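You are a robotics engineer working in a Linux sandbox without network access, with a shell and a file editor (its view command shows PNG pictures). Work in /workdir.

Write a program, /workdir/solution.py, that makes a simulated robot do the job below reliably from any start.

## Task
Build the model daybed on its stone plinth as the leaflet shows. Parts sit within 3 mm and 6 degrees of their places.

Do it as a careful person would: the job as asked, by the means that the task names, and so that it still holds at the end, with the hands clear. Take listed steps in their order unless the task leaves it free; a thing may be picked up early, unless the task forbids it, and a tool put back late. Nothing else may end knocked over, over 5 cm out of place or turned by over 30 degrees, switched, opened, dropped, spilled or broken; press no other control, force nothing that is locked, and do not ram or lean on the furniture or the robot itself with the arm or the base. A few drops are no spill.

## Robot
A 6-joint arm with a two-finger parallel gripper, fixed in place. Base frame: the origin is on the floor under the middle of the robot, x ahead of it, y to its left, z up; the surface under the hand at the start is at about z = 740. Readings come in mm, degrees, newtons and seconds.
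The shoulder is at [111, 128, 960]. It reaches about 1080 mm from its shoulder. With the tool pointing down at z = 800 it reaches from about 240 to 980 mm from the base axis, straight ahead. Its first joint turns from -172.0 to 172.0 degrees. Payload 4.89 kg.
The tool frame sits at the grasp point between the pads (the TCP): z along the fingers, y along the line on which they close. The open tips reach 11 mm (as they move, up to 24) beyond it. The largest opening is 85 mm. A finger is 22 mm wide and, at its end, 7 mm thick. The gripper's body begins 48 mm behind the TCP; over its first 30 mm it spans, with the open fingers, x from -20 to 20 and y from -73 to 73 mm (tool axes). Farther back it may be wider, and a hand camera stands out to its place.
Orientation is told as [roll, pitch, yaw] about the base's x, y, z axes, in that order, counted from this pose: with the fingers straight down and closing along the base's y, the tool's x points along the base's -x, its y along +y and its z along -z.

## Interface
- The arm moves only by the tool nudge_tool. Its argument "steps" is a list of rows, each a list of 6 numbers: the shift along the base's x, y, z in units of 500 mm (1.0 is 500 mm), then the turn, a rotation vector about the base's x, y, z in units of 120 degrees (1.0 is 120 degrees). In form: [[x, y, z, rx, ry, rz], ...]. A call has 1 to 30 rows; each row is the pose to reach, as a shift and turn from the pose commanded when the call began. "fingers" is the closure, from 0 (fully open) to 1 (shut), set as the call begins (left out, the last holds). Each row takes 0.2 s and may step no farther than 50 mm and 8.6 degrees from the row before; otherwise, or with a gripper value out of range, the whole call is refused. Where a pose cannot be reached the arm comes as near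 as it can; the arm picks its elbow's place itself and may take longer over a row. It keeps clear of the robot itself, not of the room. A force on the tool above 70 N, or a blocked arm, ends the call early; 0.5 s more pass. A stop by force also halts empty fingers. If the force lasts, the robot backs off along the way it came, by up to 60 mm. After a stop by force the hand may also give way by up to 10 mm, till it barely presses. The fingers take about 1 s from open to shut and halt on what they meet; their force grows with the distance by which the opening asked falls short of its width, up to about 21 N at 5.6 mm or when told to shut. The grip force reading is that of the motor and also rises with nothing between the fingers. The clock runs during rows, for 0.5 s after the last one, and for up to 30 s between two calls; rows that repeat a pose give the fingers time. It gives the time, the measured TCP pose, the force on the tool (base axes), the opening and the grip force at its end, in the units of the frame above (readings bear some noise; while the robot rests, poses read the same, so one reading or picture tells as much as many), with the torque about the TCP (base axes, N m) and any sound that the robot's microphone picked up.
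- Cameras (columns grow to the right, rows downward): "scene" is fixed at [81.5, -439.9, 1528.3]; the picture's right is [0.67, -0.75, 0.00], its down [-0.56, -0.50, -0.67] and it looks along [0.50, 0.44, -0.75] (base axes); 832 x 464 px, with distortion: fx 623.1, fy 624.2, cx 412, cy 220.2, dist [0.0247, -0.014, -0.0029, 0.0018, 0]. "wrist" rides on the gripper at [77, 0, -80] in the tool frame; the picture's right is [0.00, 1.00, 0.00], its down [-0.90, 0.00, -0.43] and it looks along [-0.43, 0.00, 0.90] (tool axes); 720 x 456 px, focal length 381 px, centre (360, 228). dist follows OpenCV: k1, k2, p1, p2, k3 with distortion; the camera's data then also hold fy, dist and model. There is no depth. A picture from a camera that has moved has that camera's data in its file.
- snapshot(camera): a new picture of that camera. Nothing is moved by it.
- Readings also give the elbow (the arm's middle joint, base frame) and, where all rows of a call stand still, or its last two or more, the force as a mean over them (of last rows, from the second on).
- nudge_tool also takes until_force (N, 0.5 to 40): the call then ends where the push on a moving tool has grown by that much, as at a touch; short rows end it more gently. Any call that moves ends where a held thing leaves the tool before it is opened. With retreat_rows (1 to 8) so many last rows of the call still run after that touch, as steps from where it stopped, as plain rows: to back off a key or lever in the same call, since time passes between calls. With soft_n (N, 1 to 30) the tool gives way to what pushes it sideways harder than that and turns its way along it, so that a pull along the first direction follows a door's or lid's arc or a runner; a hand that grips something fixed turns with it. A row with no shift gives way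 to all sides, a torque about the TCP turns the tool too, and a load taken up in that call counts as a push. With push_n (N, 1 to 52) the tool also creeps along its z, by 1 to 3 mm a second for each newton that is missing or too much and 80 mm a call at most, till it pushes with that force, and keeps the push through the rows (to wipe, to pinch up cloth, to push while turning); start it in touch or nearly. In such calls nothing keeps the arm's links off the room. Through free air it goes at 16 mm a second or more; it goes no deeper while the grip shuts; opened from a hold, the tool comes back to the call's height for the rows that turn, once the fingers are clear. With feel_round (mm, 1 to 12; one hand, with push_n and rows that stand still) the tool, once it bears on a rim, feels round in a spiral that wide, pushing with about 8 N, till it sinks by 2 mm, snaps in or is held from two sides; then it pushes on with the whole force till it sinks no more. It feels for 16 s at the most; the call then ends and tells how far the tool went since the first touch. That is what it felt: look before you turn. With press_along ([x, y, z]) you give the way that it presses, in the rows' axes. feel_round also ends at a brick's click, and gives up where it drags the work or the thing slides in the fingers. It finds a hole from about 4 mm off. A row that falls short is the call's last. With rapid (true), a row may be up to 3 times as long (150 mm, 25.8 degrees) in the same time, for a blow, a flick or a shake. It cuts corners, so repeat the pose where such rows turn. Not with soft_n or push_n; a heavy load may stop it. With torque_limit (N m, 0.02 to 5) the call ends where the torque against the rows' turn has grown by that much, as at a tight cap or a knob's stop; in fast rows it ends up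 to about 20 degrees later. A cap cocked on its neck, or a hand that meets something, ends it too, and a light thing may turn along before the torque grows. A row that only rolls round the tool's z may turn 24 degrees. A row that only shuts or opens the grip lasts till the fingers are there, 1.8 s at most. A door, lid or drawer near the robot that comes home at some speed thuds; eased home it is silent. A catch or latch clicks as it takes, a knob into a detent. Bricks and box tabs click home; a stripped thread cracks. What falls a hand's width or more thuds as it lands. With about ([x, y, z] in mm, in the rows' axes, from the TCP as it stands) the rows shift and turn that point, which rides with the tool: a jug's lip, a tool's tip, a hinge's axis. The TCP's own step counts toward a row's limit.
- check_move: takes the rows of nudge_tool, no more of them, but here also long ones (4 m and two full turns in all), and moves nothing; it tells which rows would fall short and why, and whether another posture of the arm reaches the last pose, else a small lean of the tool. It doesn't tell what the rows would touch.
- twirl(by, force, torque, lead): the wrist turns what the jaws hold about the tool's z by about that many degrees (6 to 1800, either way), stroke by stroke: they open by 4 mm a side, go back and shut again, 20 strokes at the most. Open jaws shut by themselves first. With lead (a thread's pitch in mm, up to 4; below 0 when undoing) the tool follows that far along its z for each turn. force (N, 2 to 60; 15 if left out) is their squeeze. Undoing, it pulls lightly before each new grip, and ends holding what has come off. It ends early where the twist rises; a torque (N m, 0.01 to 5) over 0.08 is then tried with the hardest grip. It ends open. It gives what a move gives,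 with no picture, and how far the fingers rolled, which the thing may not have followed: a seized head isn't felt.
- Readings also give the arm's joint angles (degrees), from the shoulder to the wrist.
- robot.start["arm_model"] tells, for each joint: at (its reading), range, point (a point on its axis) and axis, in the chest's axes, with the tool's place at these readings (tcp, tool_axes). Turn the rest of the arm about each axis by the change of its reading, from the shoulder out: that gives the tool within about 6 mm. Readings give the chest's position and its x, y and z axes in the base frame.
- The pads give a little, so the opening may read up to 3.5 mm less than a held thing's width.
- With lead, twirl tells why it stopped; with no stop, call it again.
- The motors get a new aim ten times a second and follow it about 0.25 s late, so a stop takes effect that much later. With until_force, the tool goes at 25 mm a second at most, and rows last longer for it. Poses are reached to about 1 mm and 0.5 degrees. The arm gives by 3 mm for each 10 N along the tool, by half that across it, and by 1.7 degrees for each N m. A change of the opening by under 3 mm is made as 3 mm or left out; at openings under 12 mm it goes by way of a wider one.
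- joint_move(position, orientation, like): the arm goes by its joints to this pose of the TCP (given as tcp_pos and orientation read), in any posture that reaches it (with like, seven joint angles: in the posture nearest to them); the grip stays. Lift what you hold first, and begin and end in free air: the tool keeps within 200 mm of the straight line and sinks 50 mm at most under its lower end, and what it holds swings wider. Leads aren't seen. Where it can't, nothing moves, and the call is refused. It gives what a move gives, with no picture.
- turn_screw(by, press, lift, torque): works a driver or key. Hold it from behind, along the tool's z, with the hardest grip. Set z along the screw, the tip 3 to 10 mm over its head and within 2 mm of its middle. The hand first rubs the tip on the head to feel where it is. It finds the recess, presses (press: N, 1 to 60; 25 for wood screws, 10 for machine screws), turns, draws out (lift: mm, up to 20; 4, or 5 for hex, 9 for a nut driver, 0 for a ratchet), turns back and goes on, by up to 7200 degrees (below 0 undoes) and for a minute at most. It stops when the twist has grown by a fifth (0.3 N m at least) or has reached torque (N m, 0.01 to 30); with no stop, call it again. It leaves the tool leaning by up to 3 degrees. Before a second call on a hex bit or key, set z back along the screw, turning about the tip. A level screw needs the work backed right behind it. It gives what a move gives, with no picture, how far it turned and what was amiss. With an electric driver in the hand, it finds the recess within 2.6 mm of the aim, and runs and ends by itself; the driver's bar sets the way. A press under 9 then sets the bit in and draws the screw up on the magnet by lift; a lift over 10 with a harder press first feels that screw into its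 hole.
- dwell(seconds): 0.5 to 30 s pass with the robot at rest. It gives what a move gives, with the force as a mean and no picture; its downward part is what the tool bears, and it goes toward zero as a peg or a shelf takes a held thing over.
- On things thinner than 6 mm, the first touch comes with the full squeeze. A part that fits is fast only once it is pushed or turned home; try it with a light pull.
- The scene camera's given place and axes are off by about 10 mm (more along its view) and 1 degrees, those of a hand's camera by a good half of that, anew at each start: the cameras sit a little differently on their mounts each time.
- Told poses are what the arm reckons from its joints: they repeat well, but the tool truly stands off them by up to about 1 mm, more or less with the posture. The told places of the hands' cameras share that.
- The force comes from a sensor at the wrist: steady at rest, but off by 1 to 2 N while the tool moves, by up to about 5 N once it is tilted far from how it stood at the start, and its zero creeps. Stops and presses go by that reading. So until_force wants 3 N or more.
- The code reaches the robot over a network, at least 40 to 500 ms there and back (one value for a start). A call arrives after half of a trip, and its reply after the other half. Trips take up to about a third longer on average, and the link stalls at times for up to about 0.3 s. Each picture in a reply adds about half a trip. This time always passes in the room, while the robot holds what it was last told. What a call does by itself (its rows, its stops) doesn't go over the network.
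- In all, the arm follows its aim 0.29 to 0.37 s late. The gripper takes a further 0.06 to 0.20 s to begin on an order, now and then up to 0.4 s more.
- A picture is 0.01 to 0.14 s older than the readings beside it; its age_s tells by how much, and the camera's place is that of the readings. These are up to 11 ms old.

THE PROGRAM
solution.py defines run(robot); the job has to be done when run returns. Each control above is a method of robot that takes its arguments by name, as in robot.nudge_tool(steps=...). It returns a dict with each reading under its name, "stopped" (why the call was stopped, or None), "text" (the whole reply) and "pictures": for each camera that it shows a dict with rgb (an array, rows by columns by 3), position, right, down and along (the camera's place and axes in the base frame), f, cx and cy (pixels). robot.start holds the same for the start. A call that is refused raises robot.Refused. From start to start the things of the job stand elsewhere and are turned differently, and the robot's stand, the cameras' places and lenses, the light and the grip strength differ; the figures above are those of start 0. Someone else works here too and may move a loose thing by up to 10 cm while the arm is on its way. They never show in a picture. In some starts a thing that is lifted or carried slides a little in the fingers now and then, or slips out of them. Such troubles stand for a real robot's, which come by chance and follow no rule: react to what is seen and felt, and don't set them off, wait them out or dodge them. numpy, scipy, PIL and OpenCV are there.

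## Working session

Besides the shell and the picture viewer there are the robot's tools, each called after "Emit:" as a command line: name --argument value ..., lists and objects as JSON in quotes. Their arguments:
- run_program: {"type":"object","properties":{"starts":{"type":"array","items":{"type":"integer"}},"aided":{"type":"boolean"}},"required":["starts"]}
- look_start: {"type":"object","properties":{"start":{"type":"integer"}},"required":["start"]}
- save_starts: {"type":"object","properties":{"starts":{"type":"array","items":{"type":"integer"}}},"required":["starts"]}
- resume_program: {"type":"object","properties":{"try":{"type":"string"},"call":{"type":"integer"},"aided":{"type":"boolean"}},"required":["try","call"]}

Start 0 reads:
t: 0.0
tcp_pos: [639.4, -84.4, 1081.0]
orientation: [0.0, 0.0, 0.1]
force: [0.0, 0.0, 0.0]
wrist_torque: [0.0, 0.0, 0.0]
finger_gap: 85.3
gripper_force: 0.1
joint angles: [-21.5, 11.1, 0.0, 86.8, 97.9, 90.0, -21.6]
elbow: [139.2, -23.0, 1376.9]
chest position: [-0.1, 0.1, 960.0]
chest axes: [[1.0, 0.0004, 0.0], [-0.0004, 1.0, 0.0], [0.0, 0.0, 1.0]]
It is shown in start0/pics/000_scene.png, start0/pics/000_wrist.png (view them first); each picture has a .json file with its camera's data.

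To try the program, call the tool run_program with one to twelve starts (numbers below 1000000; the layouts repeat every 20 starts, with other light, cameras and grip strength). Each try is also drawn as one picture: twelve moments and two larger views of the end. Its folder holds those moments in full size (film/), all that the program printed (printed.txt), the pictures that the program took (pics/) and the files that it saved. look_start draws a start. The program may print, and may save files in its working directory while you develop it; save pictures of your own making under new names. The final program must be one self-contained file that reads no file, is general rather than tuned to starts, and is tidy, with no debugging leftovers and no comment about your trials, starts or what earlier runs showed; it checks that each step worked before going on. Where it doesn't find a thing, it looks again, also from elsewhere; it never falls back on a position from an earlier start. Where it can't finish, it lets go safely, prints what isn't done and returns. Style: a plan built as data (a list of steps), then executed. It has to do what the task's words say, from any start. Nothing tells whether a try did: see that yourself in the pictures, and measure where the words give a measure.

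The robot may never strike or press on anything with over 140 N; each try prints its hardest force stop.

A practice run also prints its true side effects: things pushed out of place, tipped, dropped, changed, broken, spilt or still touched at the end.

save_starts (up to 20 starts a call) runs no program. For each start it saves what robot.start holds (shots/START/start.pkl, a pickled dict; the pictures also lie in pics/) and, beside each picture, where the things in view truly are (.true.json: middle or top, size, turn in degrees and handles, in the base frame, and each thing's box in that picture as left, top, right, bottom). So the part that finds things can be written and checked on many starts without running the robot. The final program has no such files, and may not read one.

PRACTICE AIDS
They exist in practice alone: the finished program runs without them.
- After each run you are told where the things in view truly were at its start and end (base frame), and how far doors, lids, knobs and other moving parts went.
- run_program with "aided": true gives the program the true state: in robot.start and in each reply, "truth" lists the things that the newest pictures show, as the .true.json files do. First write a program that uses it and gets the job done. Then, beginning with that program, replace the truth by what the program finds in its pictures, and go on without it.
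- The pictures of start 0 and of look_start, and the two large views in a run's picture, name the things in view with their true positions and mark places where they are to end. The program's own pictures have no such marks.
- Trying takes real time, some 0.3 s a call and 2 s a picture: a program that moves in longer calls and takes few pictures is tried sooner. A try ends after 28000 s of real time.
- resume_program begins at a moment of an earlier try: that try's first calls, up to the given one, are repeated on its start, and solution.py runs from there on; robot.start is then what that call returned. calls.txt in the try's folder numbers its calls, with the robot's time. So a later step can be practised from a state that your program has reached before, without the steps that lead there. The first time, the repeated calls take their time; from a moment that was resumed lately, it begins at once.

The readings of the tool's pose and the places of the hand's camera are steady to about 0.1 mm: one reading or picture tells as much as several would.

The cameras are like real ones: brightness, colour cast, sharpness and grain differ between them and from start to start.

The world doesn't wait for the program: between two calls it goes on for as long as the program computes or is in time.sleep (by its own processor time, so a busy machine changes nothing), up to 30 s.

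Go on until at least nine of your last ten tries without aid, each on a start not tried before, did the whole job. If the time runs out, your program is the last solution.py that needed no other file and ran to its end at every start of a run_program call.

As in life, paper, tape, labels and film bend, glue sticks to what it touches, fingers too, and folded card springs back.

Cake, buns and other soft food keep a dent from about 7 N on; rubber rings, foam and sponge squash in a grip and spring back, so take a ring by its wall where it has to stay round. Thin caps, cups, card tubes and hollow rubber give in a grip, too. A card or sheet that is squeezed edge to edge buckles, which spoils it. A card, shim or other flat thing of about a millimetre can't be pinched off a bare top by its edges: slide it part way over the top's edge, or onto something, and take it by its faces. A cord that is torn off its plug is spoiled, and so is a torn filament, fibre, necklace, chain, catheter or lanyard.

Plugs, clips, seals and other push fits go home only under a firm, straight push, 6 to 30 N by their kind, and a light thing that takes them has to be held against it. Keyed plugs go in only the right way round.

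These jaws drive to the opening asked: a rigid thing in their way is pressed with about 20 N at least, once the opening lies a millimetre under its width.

```bash
cd /workdir; ls -laR . | head -50; cat start0/pics/*.json; nproc; free -g
```

```text
.:
total 16
drwxr-xr-x  4 agent agent 4096 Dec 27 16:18 .
drwxr-xr-x 22 root  root  4096 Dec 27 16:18 ..
drwxr-xr-x  2 agent agent 4096 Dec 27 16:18 pics
drwxr-xr-x  3 agent agent 4096 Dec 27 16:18 start0

./pics:
total 8
drwxr-xr-x 2 agent agent 4096 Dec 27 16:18 .
drwxr-xr-x 4 agent agent 4096 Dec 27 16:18 ..

./start0:
total 12
drwxr-xr-x 3 agent agent 4096 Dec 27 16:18 .
drwxr-xr-x 4 agent agent 4096 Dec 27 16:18 ..
drwxr-xr-x 2 agent agent 4096 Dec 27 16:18 pics

./start0/pics:
total 932
drwxr-xr-x 2 agent agent   4096 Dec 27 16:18 .
drwxr-xr-x 3 agent agent   4096 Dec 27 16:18 ..
-rw-r--r-- 1 agent agent    274 Jan  1  1970 000_scene.json
-rw-r--r-- 1 agent agent 503683 Jan  1  1970 000_scene.png
-rw-r--r-- 1 agent agent    191 Jan  1  1970 000_wrist.json
-rw-r--r-- 1 agent agent 432783 Jan  1  1970 000_wrist.png
{"position": [81.5, -439.9, 1528.3], "right": [0.6655, -0.7464, 0.0], "down": [-0.5565, -0.4962, -0.6664], "along": [0.4974, 0.4435, -0.7456], "f": 623.1, "cx": 412.0, "cy": 220.2, "fy": 624.2, "dist": [0.0247, -0.014, -0.0029, 0.0018, 0], "model": "radial", "age_s": 0.049}{"position": [563.1, -84.9, 1159.2], "right": [-0.0003, 1.0, -0.0016], "down": [0.9028, 0.0009, 0.43], "along": [0.43, -0.0013, -0.9028], "f": 380.8, "cx": 360.0, "cy": 228.0, "age_s": 0.049}2
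               total        used        free      shared  buff/cache   available
Mem:               3           0           3           0           0           3
Swap:              0           0           0
```

View /workdir/start0/pics/000_scene.png

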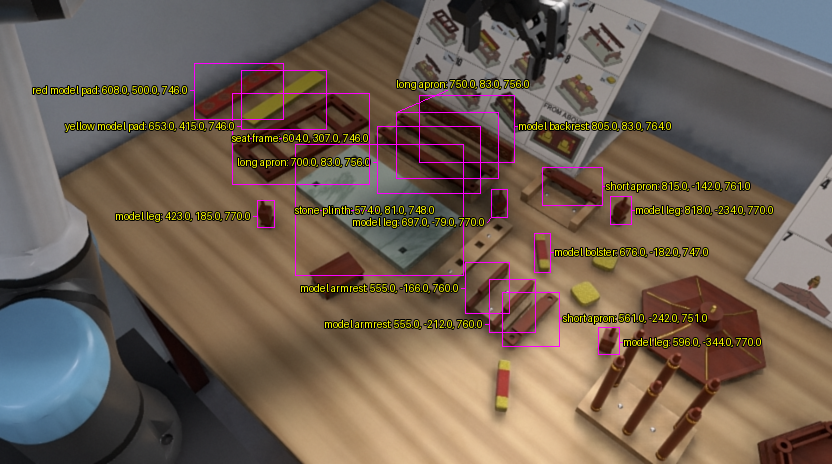

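View /workdir/start0/pics/000_wrist.png

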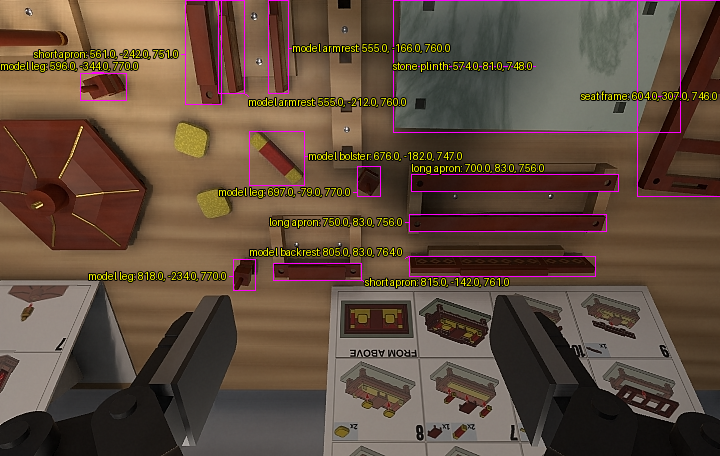

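Emit:
save_starts --starts '[0,1,2,3,4,5,6,7,8,9,10,11,12,13,14,15,16,17,18,19]'

```text
shots/0: start.pkl, pics/000_scene.true.json, pics/000_wrist.true.json
shots/1: start.pkl, pics/000_scene.true.json, pics/000_wrist.true.json
shots/2: start.pkl, pics/000_scene.true.json, pics/000_wrist.true.json
shots/3: start.pkl, pics/000_scene.true.json, pics/000_wrist.true.json
shots/4: start.pkl, pics/000_scene.true.json, pics/000_wrist.true.json
shots/5: start.pkl, pics/000_scene.true.json, pics/000_wrist.true.json
shots/6: start.pkl, pics/000_scene.true.json, pics/000_wrist.true.json
shots/7: start.pkl, pics/000_scene.true.json, pics/000_wrist.true.json
shots/8: start.pkl, pics/000_scene.true.json, pics/000_wrist.true.json
shots/9: start.pkl, pics/000_scene.true.json, pics/000_wrist.true.json
shots/10: start.pkl, pics/000_scene.true.json, pics/000_wrist.true.json
shots/11: start.pkl, pics/000_scene.true.json, pics/000_wrist.true.json
shots/12: start.pkl, pics/000_scene.true.json, pics/000_wrist.true.json
shots/13: start.pkl, pics/000_scene.true.json, pics/000_wrist.true.json
shots/14: start.pkl, pics/000_scene.true.json, pics/000_wrist.true.json
shots/15: start.pkl, pics/000_scene.true.json, pics/000_wrist.true.json
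shots/16: start.pkl, pics/000_scene.true.json, pics/000_wrist.true.json
shots/17: start.pkl, pics/000_scene.true.json, pics/000_wrist.true.json
shots/18: start.pkl, pics/000_scene.true.json, pics/000_wrist.true.json
shots/19: start.pkl, pics/000_scene.true.json, pics/000_wrist.true.json
```

Emit:
look_start --start 1

```text
t: 0.0
tcp_pos: [579.8, 140.3, 1024.8]
orientation: [0.0, 0.0, 0.0]
force: [0.0, 0.0, 0.0]
wrist_torque: [0.0, 0.0, 0.0]
finger_gap: 85.2
gripper_force: 0.0
joint angles: [0.7, 6.4, 0.0, 100.8, 107.2, 90.0, 0.7]
elbow: [107.1, 7.9, 1382.0]
chest position: [-0.0, -0.0, 959.9]
chest axes: [[1.0, 0.0, 0.0], [0.0, 1.0, 0.0], [0.0, 0.0, 1.0]]
pictures: runs/002_start1/pics/000_scene.png, runs/002_start1/pics/000_wrist.png
```

```bash
cd /workdir; ls -R shots/0 runs; cat shots/0/pics/000_scene.true.json; echo; cat shots/0/pics/000_wrist.true.json; python3 -c "
import pickle
d=pickle.load(open('shots/0/start.pkl','rb'))
for k,v in d.items():
    if k!='pictures': print(k,v)
for k,v in d['pictures'].items(): print(k,{a:(b if a!='rgb' else b.shape) for a,b in v.items()})
"; python3 -c "import cv2,scipy,numpy,sys;print(cv2.__version__,scipy.__version__,numpy.__version__,sys.version)"; pip list 2>/dev/null
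```

```text
runs:
002_start1

runs/002_start1:
pics

runs/002_start1/pics:
000_scene.json
000_scene.png
000_wrist.json
000_wrist.png

shots/0:
pics
start.pkl

shots/0/pics:
000_scene.json
000_scene.png
000_scene.true.json
000_wrist.json
000_wrist.png
000_wrist.true.json
{"time_s": 0.0, "things": [{"name": "stone plinth", "centre": [574.0, 81.0, 748.0], "size": [260.0, 140.0, 16.0], "yaw": -91.0, "tilt": 0, "foot_top_z": [740.0, 756.0], "box": [295, 144, 463, 275]}, {"name": "model leg", "centre": [697.0, -79.0, 770.0], "size": [18.0, 18.0, 61.0], "yaw": 59.0, "tilt": 0, "foot_top_z": [740.0, 801.0], "box": [491, 189, 507, 217]}, {"name": "model leg", "centre": [596.0, -344.0, 770.0], "size": [18.0, 18.0, 61.0], "yaw": -73.0, "tilt": 0, "foot_top_z": [740.0, 801.0], "box": [598, 327, 619, 354]}, {"name": "model leg", "centre": [818.0, -234.0, 770.0], "size": [18.0, 18.0, 61.0], "yaw": -10.0, "tilt": 0, "foot_top_z": [740.0, 801.0], "box": [610, 196, 631, 224]}, {"name": "model leg", "centre": [423.0, 185.0, 770.0], "size": [18.0, 18.0, 61.0], "yaw": -143.0, "tilt": 0, "foot_top_z": [740.0, 801.0], "box": [257, 200, 274, 227]}, {"name": "short apron", "centre": [561.0, -242.0, 751.0], "size": [108.0, 18.0, 22.0], "yaw": -1.0, "tilt": 0, "foot_top_z": [740.0, 762.0], "box": [502, 292, 559, 346]}, {"name": "long apron", "centre": [700.0, 83.0, 756.0], "size": [226.0, 18.0, 22.0], "yaw": -90.0, "tilt": 0, "foot_top_z": [745.0, 767.0], "box": [377, 126, 480, 193]}, {"name": "short apron", "centre": [815.0, -142.0, 761.0], "size": [108.0, 18.0, 22.0], "yaw": -90.0, "tilt": 0, "foot_top_z": [750.0, 772.0], "box": [542, 167, 602, 205]}, {"name": "long apron", "centre": [750.0, 83.0, 756.0], "size": [226.0, 18.0, 22.0], "yaw": -90.0, "tilt": 0, "foot_top_z": [745.0, 767.0], "box":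 [396, 112, 498, 178]}, {"name": "seat frame", "centre": [604.0, 307.0, 746.0], "size": [230.0, 112.0, 12.0], "yaw": -5.0, "tilt": 0, "foot_top_z": [740.0, 752.0], "box": [232, 93, 369, 184]}, {"name": "yellow model pad", "centre": [653.0, 415.0, 746.0], "size": [193.0, 37.0, 12.0], "yaw": 3.0, "tilt": 0, "foot_top_z": [740.0, 752.0], "box": [241, 70, 326, 129]}, {"name": "red model pad", "centre": [608.0, 500.0, 746.0], "size": [193.0, 37.0, 12.0], "yaw": 1.0, "tilt": 0, "foot_top_z": [740.0, 752.0], "box": [194, 63, 283, 119]}, {"name": "model backrest", "centre": [805.0, 83.0, 764.0], "size": [220.0, 8.0, 45.0], "yaw": -90.0, "tilt": 0, "foot_top_z": [742.0, 787.0], "box": [419, 95, 514, 162]}, {"name": "model armrest", "centre": [555.0, -166.0, 760.0], "size": [94.0, 8.0, 36.0], "yaw": 0.0, "tilt": 0, "foot_top_z": [742.0, 778.0], "box": [465, 262, 509, 313]}, {"name": "model armrest", "centre": [555.0, -212.0, 760.0], "size": [94.0, 8.0, 36.0], "yaw": 0.0, "tilt": 0, "foot_top_z": [742.0, 778.0], "box": [489, 279, 535, 332]}, {"name": "model bolster", "centre": [676.0, -182.0, 747.0], "size": [16.0, 70.0, 15.0], "yaw": -48.0, "tilt": 0, "foot_top_z": [740.0, 755.0], "box": [534, 233, 550, 272]}]}
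{"time_s": 0.0, "things": [{"name": "stone plinth", "centre": [574.0, 81.0, 748.0], "size": [260.0, 140.0, 16.0], "yaw": -91.0, "tilt": 0, "foot_top_z": [740.0, 756.0], "box": [393, 0, 680, 132]}, {"name": "model leg", "centre": [697.0, -79.0, 770.0], "size": [18.0, 18.0, 61.0], "yaw": 59.0, "tilt": 0, "foot_top_z": [740.0, 801.0], "box": [357, 166, 380, 196]}, {"name": "model leg", "centre": [596.0, -344.0, 770.0], "size": [18.0, 18.0, 61.0], "yaw": -73.0, "tilt": 0, "foot_top_z": [740.0, 801.0], "box": [80, 73, 126, 100]}, {"name": "model leg", "centre": [818.0, -234.0, 770.0], "size": [18.0, 18.0, 61.0], "yaw": -10.0, "tilt": 0, "foot_top_z": [740.0, 801.0], "box": [233, 259, 255, 290]}, {"name": "model leg", "centre": [423.0, 185.0, 770.0], "size": [18.0, 18.0, 61.0], "yaw": -143.0, "tilt": 0, "foot_top_z": [740.0, 801.0]}, {"name": "short apron", "centre": [561.0, -242.0, 751.0], "size": [108.0, 18.0, 22.0], "yaw": -1.0, "tilt": 0, "foot_top_z": [740.0, 762.0], "box": [185, 0, 221, 104]}, {"name": "long apron", "centre": [700.0, 83.0, 756.0], "size": [226.0, 18.0, 22.0], "yaw": -90.0, "tilt": 0, "foot_top_z": [745.0, 767.0], "box": [411, 174, 618, 191]}, {"name": "short apron", "centre": [815.0, -142.0, 761.0], "size": [108.0, 18.0, 22.0], "yaw": -90.0, "tilt": 0, "foot_top_z": [750.0, 772.0], "box": [273, 263, 361, 280]}, {"name": "long apron", "centre": [750.0, 83.0, 756.0], "size": [226.0, 18.0, 22.0], "yaw": -90.0, "tilt": 0, "foot_top_z": [745.0, 767.0], "box": [409, 214, 606, 231]}, {"name": "seat frame", "centre": [604.0, 307.0, 746.0], "size": [230.0, 112.0, 12.0], "yaw": -5.0, "tilt": 0, "foot_top_z": [740.0, 752.0], "box": [637, 0, 720, 196]}, {"name": "yellow model pad", "centre": [653.0, 415.0, 746.0], "size": [193.0, 37.0, 12.0], "yaw": 3.0, "tilt": 0,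 "foot_top_z": [740.0, 752.0]}, {"name": "red model pad", "centre": [608.0, 500.0, 746.0], "size": [193.0, 37.0, 12.0], "yaw": 1.0, "tilt": 0, "foot_top_z": [740.0, 752.0]}, {"name": "model backrest", "centre": [805.0, 83.0, 764.0], "size": [220.0, 8.0, 45.0], "yaw": -90.0, "tilt": 0, "foot_top_z": [742.0, 787.0], "box": [409, 256, 595, 276]}, {"name": "model armrest", "centre": [555.0, -166.0, 760.0], "size": [94.0, 8.0, 36.0], "yaw": 0.0, "tilt": 0, "foot_top_z": [742.0, 778.0], "box": [268, 0, 288, 93]}, {"name": "model armrest", "centre": [555.0, -212.0, 760.0], "size": [94.0, 8.0, 36.0], "yaw": 0.0, "tilt": 0, "foot_top_z": [742.0, 778.0], "box": [218, 0, 244, 93]}, {"name": "model bolster", "centre": [676.0, -182.0, 747.0], "size": [16.0, 70.0, 15.0], "yaw": -48.0, "tilt": 0, "foot_top_z": [740.0, 755.0], "box": [249, 131, 304, 185]}]}stopped None
text t: 0.0
tcp_pos: [639.4, -84.4, 1081.0]
orientation: [0.0, 0.0, 0.1]
force: [0.0, 0.0, 0.0]
wrist_torque: [0.0, 0.0, 0.0]
finger_gap: 85.3
gripper_force: 0.1
joint angles: [-21.5, 11.1, 0.0, 86.8, 97.9, 90.0, -21.6]
elbow: [139.2, -23.0, 1376.9]
chest position: [-0.1, 0.1, 960.0]
chest axes: [[1.0, 0.0004, 0.0], [-0.0004, 1.0, 0.0], [0.0, 0.0, 1.0]]
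t 0.0
tcp_pos [639.4, -84.4, 1081.0]
orientation [0.0, 0.0, 0.1]
force [0.0, 0.0, 0.0]
wrist_torque [0.0, 0.0, 0.0]
finger_gap 85.3
gripper_force 0.1
joint angles [-21.5, 11.1, 0.0, 86.8, 97.9, 90.0, -21.6]
elbow [139.2, -23.0, 1376.9]
chest position [-0.1, 0.1, 960.0]
chest axes [[1.0, 0.0004, 0.0], [-0.0004, 1.0, 0.0], [0.0, 0.0, 1.0]]
arm_model {'at': [-21.53, 11.1, 0.0, 86.8, 97.91, 89.99, -21.56], 'range': [[-170.0, 170.0], [-95.0, 112.0], [0.0, 0.0], [2.0, 164.0], [-66.0, 273.0], [-170.0, 170.0], [-175.0, 175.0]], 'point': [[60.0, 0.0, 0.0], [110.6, 128.4, 0.0], [110.6, 128.4, 0.0], [138.7, -23.5, 417.1], [499.9, -166.0, 363.2], [546.5, -47.9, 363.2], [639.5, -84.6, 263.2]], 'axis': [[0.0, 0.0, 1.0], [0.367, 0.9302, 0.0], [0.0, 0.0, 0.0], [0.367, 0.9302, 0.0], [-0.367, -0.9302, 0.0], [-0.9302, 0.367, -0.0002], [0.0002, 0.0, -1.0]], 'slides': [False, False, False, False, False, False, False], 'tcp': [639.5, -84.5, 121.2], 'tool_axes': [[-1.0, -0.0005, -0.0002], [-0.0005, 1.0, 0.0], [0.0002, 0.0, -1.0]]}
scene {'position': array([  81.5, -439.9, 1528.3]), 'right': array([ 0.6655, -0.7464,  0.    ]), 'down': array([-0.5565, -0.4962, -0.6664]), 'along': array([ 0.4974,  0.4435, -0.7456]), 'f': 623.1, 'cx': 412.0, 'cy': 220.2, 'fy': 624.2, 'dist': array([ 0.0247, -0.014 , -0.0029,  0.0018,  0.    ]), 'model': 'radial', 'age_s': 0.049, 'rgb': (464, 832, 3)}
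wrist {'position': array([ 563.1,  -84.9, 1159.2]), 'right': array([-3.0e-04,  1.0e+00, -1.6e-03]), 'down': array([9.028e-01, 9.000e-04, 4.300e-01]), 'along': array([ 0.43  , -0.0013, -0.9028]), 'f': 380.8, 'cx': 360.0, 'cy': 228.0, 'age_s': 0.049, 'rgb': (456, 720, 3)}
4.12.0 1.16.1 2.3.5 3.13.15 (main, Aug  5 2026, 12:25:43) [GCC 15.3.0]
```

View /workdir/runs/002_start1/pics/000_scene.png

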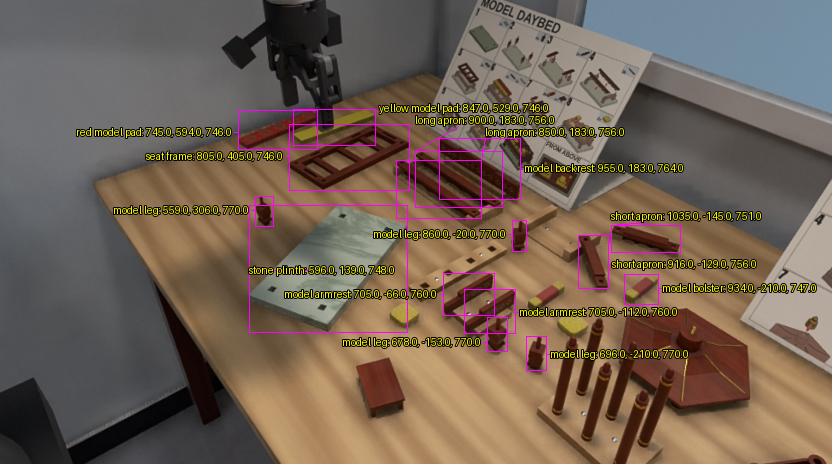

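View /workdir/runs/002_start1/pics/000_wrist.png

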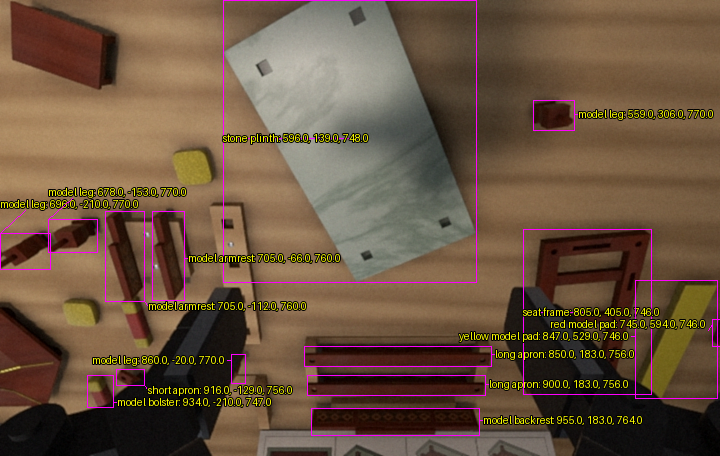

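```bash
cd /workdir; mkdir -p w; cat > w/mont.py <<'E'
import pickle,cv2,numpy as np
for b in range(5):
    ims=[]
    for s in range(b*4,b*4+4):
        d=pickle.load(open(f'shots/{s}/start.pkl','rb'))
        im=d['pictures']['scene']['rgb'][:,:,::-1].copy()
        cv2.putText(im,str(s),(10,30),0,1,(0,255,0),2)
        ims.append(im)
    cv2.imwrite(f'w/m{b}.png',np.vstack([np.hstack(ims[:2]),np.hstack(ims[2:])]))
import json
for s in range(20):
    d=pickle.load(open(f'shots/{s}/start.pkl','rb'))
    print('==',s,d['tcp_pos'],d['orientation'],d['pictures']['scene']['position'],d['pictures']['wrist']['f'],d['pictures']['wrist'].get('dist'),d['chest position'],d['arm_model']['point'][0])
    t=json.load(open(f'shots/{s}/pics/000_scene.true.json'))
    for x in t['things']: print('  ',x['name'],x['centre'],x['size'],x['yaw'],x['tilt'],x['foot_top_z'],[k for k in x if k not in('name','centre','size','yaw','tilt','foot_top_z','box')] or '')
E
python3 w/mont.py > w/all.txt; grep == w/all.txt; sed -n 18,90p w/all.txt
```

```text
== 0 [639.4, -84.4, 1081.0] [0.0, 0.0, 0.1] [  81.5 -439.9 1528.3] 380.8 None [-0.1, 0.1, 960.0] [60.0, 0.0, 0.0]
== 1 [579.8, 140.3, 1024.8] [0.0, 0.0, 0.0] [ 230.  -525.3 1410.5] 380.8 None [-0.0, -0.0, 959.9] [60.0, 0.0, 0.0]
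== 2 [374.4, 406.4, 1051.8] [0.0, 0.0, 0.0] [ 264.2 -615.6 1534.5] 380.8 None [0.1, -0.0, 959.8] [60.0, 0.0, 0.0]
== 3 [302.1, 308.5, 991.3] [0.0, 0.0, 0.0] [ 405.2 -471.  1665.7] 380.8 None [0.1, -0.1, 960.0] [60.0, 0.0, 0.0]
== 4 [545.9, 126.3, 1039.9] [0.0, 0.0, 0.0] [ 136.8 -594.1 1403.5] 380.8 None [-0.0, 0.0, 960.0] [60.0, 0.0, 0.0]
== 5 [562.7, -280.8, 1024.4] [0.0, 0.0, 0.0] [  333.7 -1000.9  1766.4] 380.8 None [-0.0, 0.1, 959.7] [60.0, 0.0, 0.0]
== 6 [457.3, -258.0, 996.4] [0.0, 0.0, 0.0] [ 155.  -700.6 1783.5] 380.8 None [0.3, -0.1, 960.0] [60.0, 0.0, 0.0]
== 7 [462.1, -292.3, 1086.1] [0.0, 0.0, 0.0] [-316.  -675.8 1428.1] 380.8 None [-0.1, -0.1, 960.1] [60.0, 0.0, 0.0]
== 8 [534.2, -312.1, 1064.3] [0.0, 0.0, 0.0] [  79.  -855.7 2243.1] 380.8 None [-0.1, 0.0, 959.9] [60.0, 0.0, 0.0]
== 9 [576.5, 92.7, 1010.9] [0.0, 0.0, 0.0] [ 212.1 -546.9 1399.4] 380.8 None [-0.1, -0.1, 960.1] [60.0, 0.0, 0.0]
== 10 [502.5, 248.2, 991.5] [0.0, -0.1, -0.1] [ 290.5 -495.5 1583.7] 380.8 None [0.0, 0.0, 959.9] [60.0, 0.0, 0.0]
== 11 [558.7, 47.6, 1043.0] [0.0, 0.0, -0.1] [ 482.8 -609.1 1632.6] 380.8 None [0.0, 0.1, 960.0] [60.0, 0.0, 0.0]
== 12 [534.4, 264.2, 1070.5] [0.0, -0.1, 0.0] [ 106.8 -606.7 1836.9] 380.8 None [0.1, -0.1, 960.0] [60.0, 0.0, 0.0]
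== 13 [23.6, -632.1, 1030.6] [0.0, 0.0, -0.1] [-774.4 -833.3 2021.6] 380.8 None [-0.1, -0.0, 960.1] [60.0, 0.0, 0.0]
== 14 [521.3, 205.9, 1050.0] [0.0, 0.0, 0.0] [ 378.3 -661.2 1430.4] 380.8 None [-0.1, -0.1, 960.0] [60.0, 0.0, 0.0]
== 15 [559.2, -142.1, 1049.6] [0.0, 0.0, 0.0] [ 338.2 -616.1 1879.2] 380.8 None [-0.2, 0.1, 959.9] [60.0, 0.0, 0.0]
== 16 [504.3, -154.4, 1060.9] [0.0, 0.0, 0.0] [ 369.3 -502.  1549.2] 380.8 None [-0.1, -0.1, 959.8] [60.0, 0.0, 0.0]
== 17 [391.8, -454.0, 1020.9] [0.0, 0.0, 0.0] [ 300.1 -499.  1688.5] 380.8 None [-0.1, -0.2, 960.1] [60.0, 0.0, 0.0]
== 18 [208.5, -546.2, 1049.6] [0.0, 0.0, 0.0] [-567.8 -851.4 2239.7] 380.8 None [-0.1, 0.1, 960.0] [60.0, 0.0, 0.0]
== 19 [465.1, -239.9, 1052.1] [0.0, 0.0, 0.0] [  47.5 -865.  1655.5] 380.8 None [0.0, 0.0, 959.9] [60.0, 0.0, 0.0]
== 1 [579.8, 140.3, 1024.8] [0.0, 0.0, 0.0] [ 230.  -525.3 1410.5] 380.8 None [-0.0, -0.0, 959.9] [60.0, 0.0, 0.0]
   stone plinth [596.0, 139.0, 748.0] [260.0, 140.0, 16.0] 26.0 0 [740.0, 756.0] 
   model leg [559.0, 306.0, 770.0] [18.0, 18.0, 61.0] -171.0 0 [740.0, 801.0] 
   model leg [860.0, -20.0, 770.0] [18.0, 18.0, 61.0] 58.0 0 [740.0, 801.0] 
   model leg [696.0, -210.0, 770.0] [18.0, 18.0, 61.0] -64.0 0 [740.0, 801.0] 
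   model leg [678.0, -153.0, 770.0] [18.0, 18.0, 61.0] -178.0 0 [740.0, 801.0] 
   short apron [916.0, -129.0, 756.0] [108.0, 18.0, 22.0] -125.0 9 [737.0, 775.0] 
   long apron [850.0, 183.0, 756.0] [226.0, 18.0, 22.0] -90.0 0 [745.0, 767.0] 
   short apron [1035.0, -145.0, 751.0] [108.0, 18.0, 22.0] -68.0 0 [740.0, 762.0] 
   long apron [900.0, 183.0, 756.0] [226.0, 18.0, 22.0] -90.0 0 [745.0, 767.0] 
   seat frame [805.0, 405.0, 746.0] [230.0, 112.0, 12.0] 6.0 0 [740.0, 752.0] 
   yellow model pad [847.0, 529.0, 746.0] [193.0, 37.0, 12.0] 0.0 0 [740.0, 752.0] 
   red model pad [745.0, 594.0, 746.0] [193.0, 37.0, 12.0] 6.0 0 [740.0, 752.0] 
   model backrest [955.0, 183.0, 764.0] [220.0, 8.0, 45.0] -90.0 0 [742.0, 787.0] 
   model armrest [705.0, -66.0, 760.0] [94.0, 8.0, 36.0] 0.0 0 [742.0, 778.0] 
   model armrest [705.0, -112.0, 760.0] [94.0, 8.0, 36.0] 0.0 0 [742.0, 778.0] 
   model bolster [934.0, -210.0, 747.0] [16.0, 70.0, 15.0] -88.0 0 [740.0, 755.0] 
== 2 [374.4, 406.4, 1051.8] [0.0, 0.0, 0.0] [ 264.2 -615.6 1534.5] 380.8 None [0.1, -0.0, 959.8] [60.0, 0.0, 0.0]
   stone plinth [578.0, 191.0, 748.0] [260.0, 140.0, 16.0] -89.0 0 [740.0, 756.0] 
   model leg [402.0, 143.0, 770.0] [18.0, 18.0, 61.0] -11.0 0 [740.0, 801.0] 
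   model leg [447.0, 77.0, 770.0] [18.0, 18.0, 61.0] -30.0 0 [740.0, 801.0] 
   model leg [726.0, -188.0, 770.0] [18.0, 18.0, 61.0] 161.0 0 [740.0, 801.0] 
   model leg [323.0, 113.0, 770.0] [18.0, 18.0, 61.0] -164.0 0 [740.0, 801.0] 
   short apron [765.0, -42.0, 761.0] [108.0, 18.0, 22.0] -90.0 0 [750.0, 772.0] 
   long apron [700.0, 183.0, 756.0] [226.0, 18.0, 22.0] -90.0 0 [745.0, 767.0] 
   short apron [855.0, -92.0, 751.0] [108.0, 18.0, 22.0] -88.0 0 [740.0, 762.0] 
   long apron [771.0, 182.0, 753.0] [226.0, 18.0, 22.0] -94.0 1 [739.0, 767.0] 
   seat frame [527.0, 408.0, 746.0] [230.0, 112.0, 12.0] 3.0 0 [740.0, 752.0] 
   yellow model pad [643.0, 517.0, 746.0] [193.0, 37.0, 12.0] -7.0 0 [740.0, 752.0] 
   red model pad [567.0, 585.0, 746.0] [193.0, 37.0, 12.0] 2.0 0 [740.0, 752.0] 
   model backrest [805.0, 183.0, 764.0] [220.0, 8.0, 45.0] -90.0 0 [742.0, 787.0] 
   model armrest [555.0, -66.0, 760.0] [94.0, 8.0, 36.0] 0.0 0 [742.0, 778.0] 
   model armrest [555.0, -112.0, 760.0] [94.0, 8.0, 36.0] 0.0 0 [742.0, 778.0] 
   model bolster [666.0, -97.0, 747.0] [16.0, 70.0, 15.0] -82.0 0 [740.0, 755.0] 
== 3 [302.1, 308.5, 991.3] [0.0, 0.0, 0.0] [ 405.2 -471.  1665.7] 380.8 None [0.1, -0.1, 960.0] [60.0, 0.0, 0.0]
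   stone plinth [626.0, 185.0, 748.0] [260.0, 140.0, 16.0] -92.0 0 [740.0, 756.0] 
   model leg [769.0, 17.0, 770.0] [18.0, 18.0, 61.0] -104.0 0 [740.0, 801.0] 
   model leg [526.0, -137.0, 770.0] [18.0, 18.0, 61.0] 76.0 0 [740.0, 801.0] 
   model leg [724.0, -127.0, 770.0] [18.0, 18.0, 61.0] 95.0 0 [740.0, 801.0] 
   model leg [470.0, 140.0, 770.0] [18.0, 18.0, 61.0] -146.0 0 [740.0, 801.0] 
   short apron [925.0, -171.0, 751.0] [108.0, 18.0, 22.0] -70.0 0 [740.0, 762.0] 
   long apron [750.0, 183.0, 756.0] [226.0, 18.0, 22.0] -90.0 0 [745.0, 767.0] 
   short apron [838.0, -49.0, 754.0] [108.0, 18.0, 22.0] -149.0 0 [743.0, 765.0] 
   long apron [800.0, 183.0, 756.0] [226.0, 18.0, 22.0] -90.0 0 [745.0, 767.0] 
   seat frame [633.0, 412.0, 746.0] [230.0, 112.0, 12.0] 3.0 0 [740.0, 752.0] 
   yellow model pad [671.0, 517.0, 746.0] [193.0, 37.0, 12.0] 3.0 0 [740.0, 752.0] 
   red model pad [709.0, 586.0, 746.0] [193.0, 37.0, 12.0] 176.0 0 [740.0, 752.0] 
   model backrest [855.0, 183.0, 764.0] [220.0, 8.0, 45.0] -90.0 0 [742.0, 787.0] 
   model armrest [605.0, -66.0, 760.0] [94.0, 8.0, 36.0] 0.0 0 [742.0, 778.0] 
   model armrest [605.0, -112.0, 760.0] [94.0, 8.0, 36.0] 0.0 0 [742.0, 778.0] 
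   model bolster [729.0, -67.0, 747.0] [16.0, 70.0, 15.0] -94.0 0 [740.0, 755.0] 
== 4 [545.9, 126.3, 1039.9] [0.0, 0.0, 0.0] [ 136.8 -594.1 1403.5] 380.8 None [-0.0, 0.0, 960.0] [60.0, 0.0, 0.0]
   stone plinth [576.0, 97.0, 748.0] [260.0, 140.0, 16.0] -91.0 0 [740.0, 756.0] 
   model leg [475.0, -84.0, 770.0] [18.0, 18.0, 61.0] -109.0 0 [740.0, 801.0] 
   model leg [452.0, 41.0, 770.0] [18.0, 18.0, 61.0] -37.0 0 [740.0, 801.0] 
   model leg [781.0, -151.0, 773.0] [18.0, 18.0, 61.0] -158.0 0 [743.0, 804.0] 
   model leg [732.0, -94.0, 757.0] [18.0, 18.0, 61.0] 2.0 65 [736.0, 778.0] 
   short apron [778.0, -248.0, 749.0] [108.0, 18.0, 22.0] 129.0 90 [740.0, 758.0] 
   long apron [700.0, 83.0, 756.0] [226.0, 18.0, 22.0] -90.0 0 [745.0, 767.0] 
   short apron [876.0, -246.0, 751.0] [108.0, 18.0, 22.0] -81.0 0 [740.0, 762.0] 
   long apron [750.0, 83.0, 756.0] [226.0, 18.0, 22.0] -90.0 0 [745.0, 767.0] 
   seat frame [609.0, 314.0, 746.0] [230.0, 112.0, 12.0] -1.0 0 [740.0, 752.0] 
   yellow model pad [550.0, 416.0, 746.0] [193.0, 37.0, 12.0] 3.0 0 [740.0, 752.0] 
   red model pad [558.0, 485.0, 746.0] [193.0, 37.0, 12.0] -1.0 0 [740.0, 752.0] 
   model backrest [805.0, 83.0, 764.0] [220.0, 8.0, 45.0] -90.0 0 [742.0, 787.0] 
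   model armrest [555.0, -166.0, 760.0] [94.0, 8.0, 36.0] 0.0 0 [742.0, 778.0] 
   model armrest [555.0, -212.0, 760.0] [94.0, 8.0, 36.0] 0.0 0 [742.0, 778.0] 
   model bolster [742.0, -58.0, 747.0] [16.0, 70.0, 15.0] -89.0 0 [740.0, 755.0] 
== 5 [562.7, -280.8, 1024.4] [0.0, 0.0, 0.0] [  333.7 -1000.9  1766.4] 380.8 None [-0.0, 0.1, 959.7] [60.0, 0.0, 0.0]
   stone plinth [681.0, -12.0, 748.0] [260.0, 140.0, 16.0] -90.0 0 [740.0, 756.0] 
   model leg [580.0, -94.0, 770.0] [18.0, 18.0, 61.0] 111.0 0 [740.0, 801.0] 
   model leg [740.0, -400.0, 770.0] [18.0, 18.0, 61.0] 18.0 0 [740.0, 801.0] 
   model leg [426.0, -62.0, 770.0] [18.0, 18.0, 61.0] 172.0 0 [740.0, 801.0] 
```

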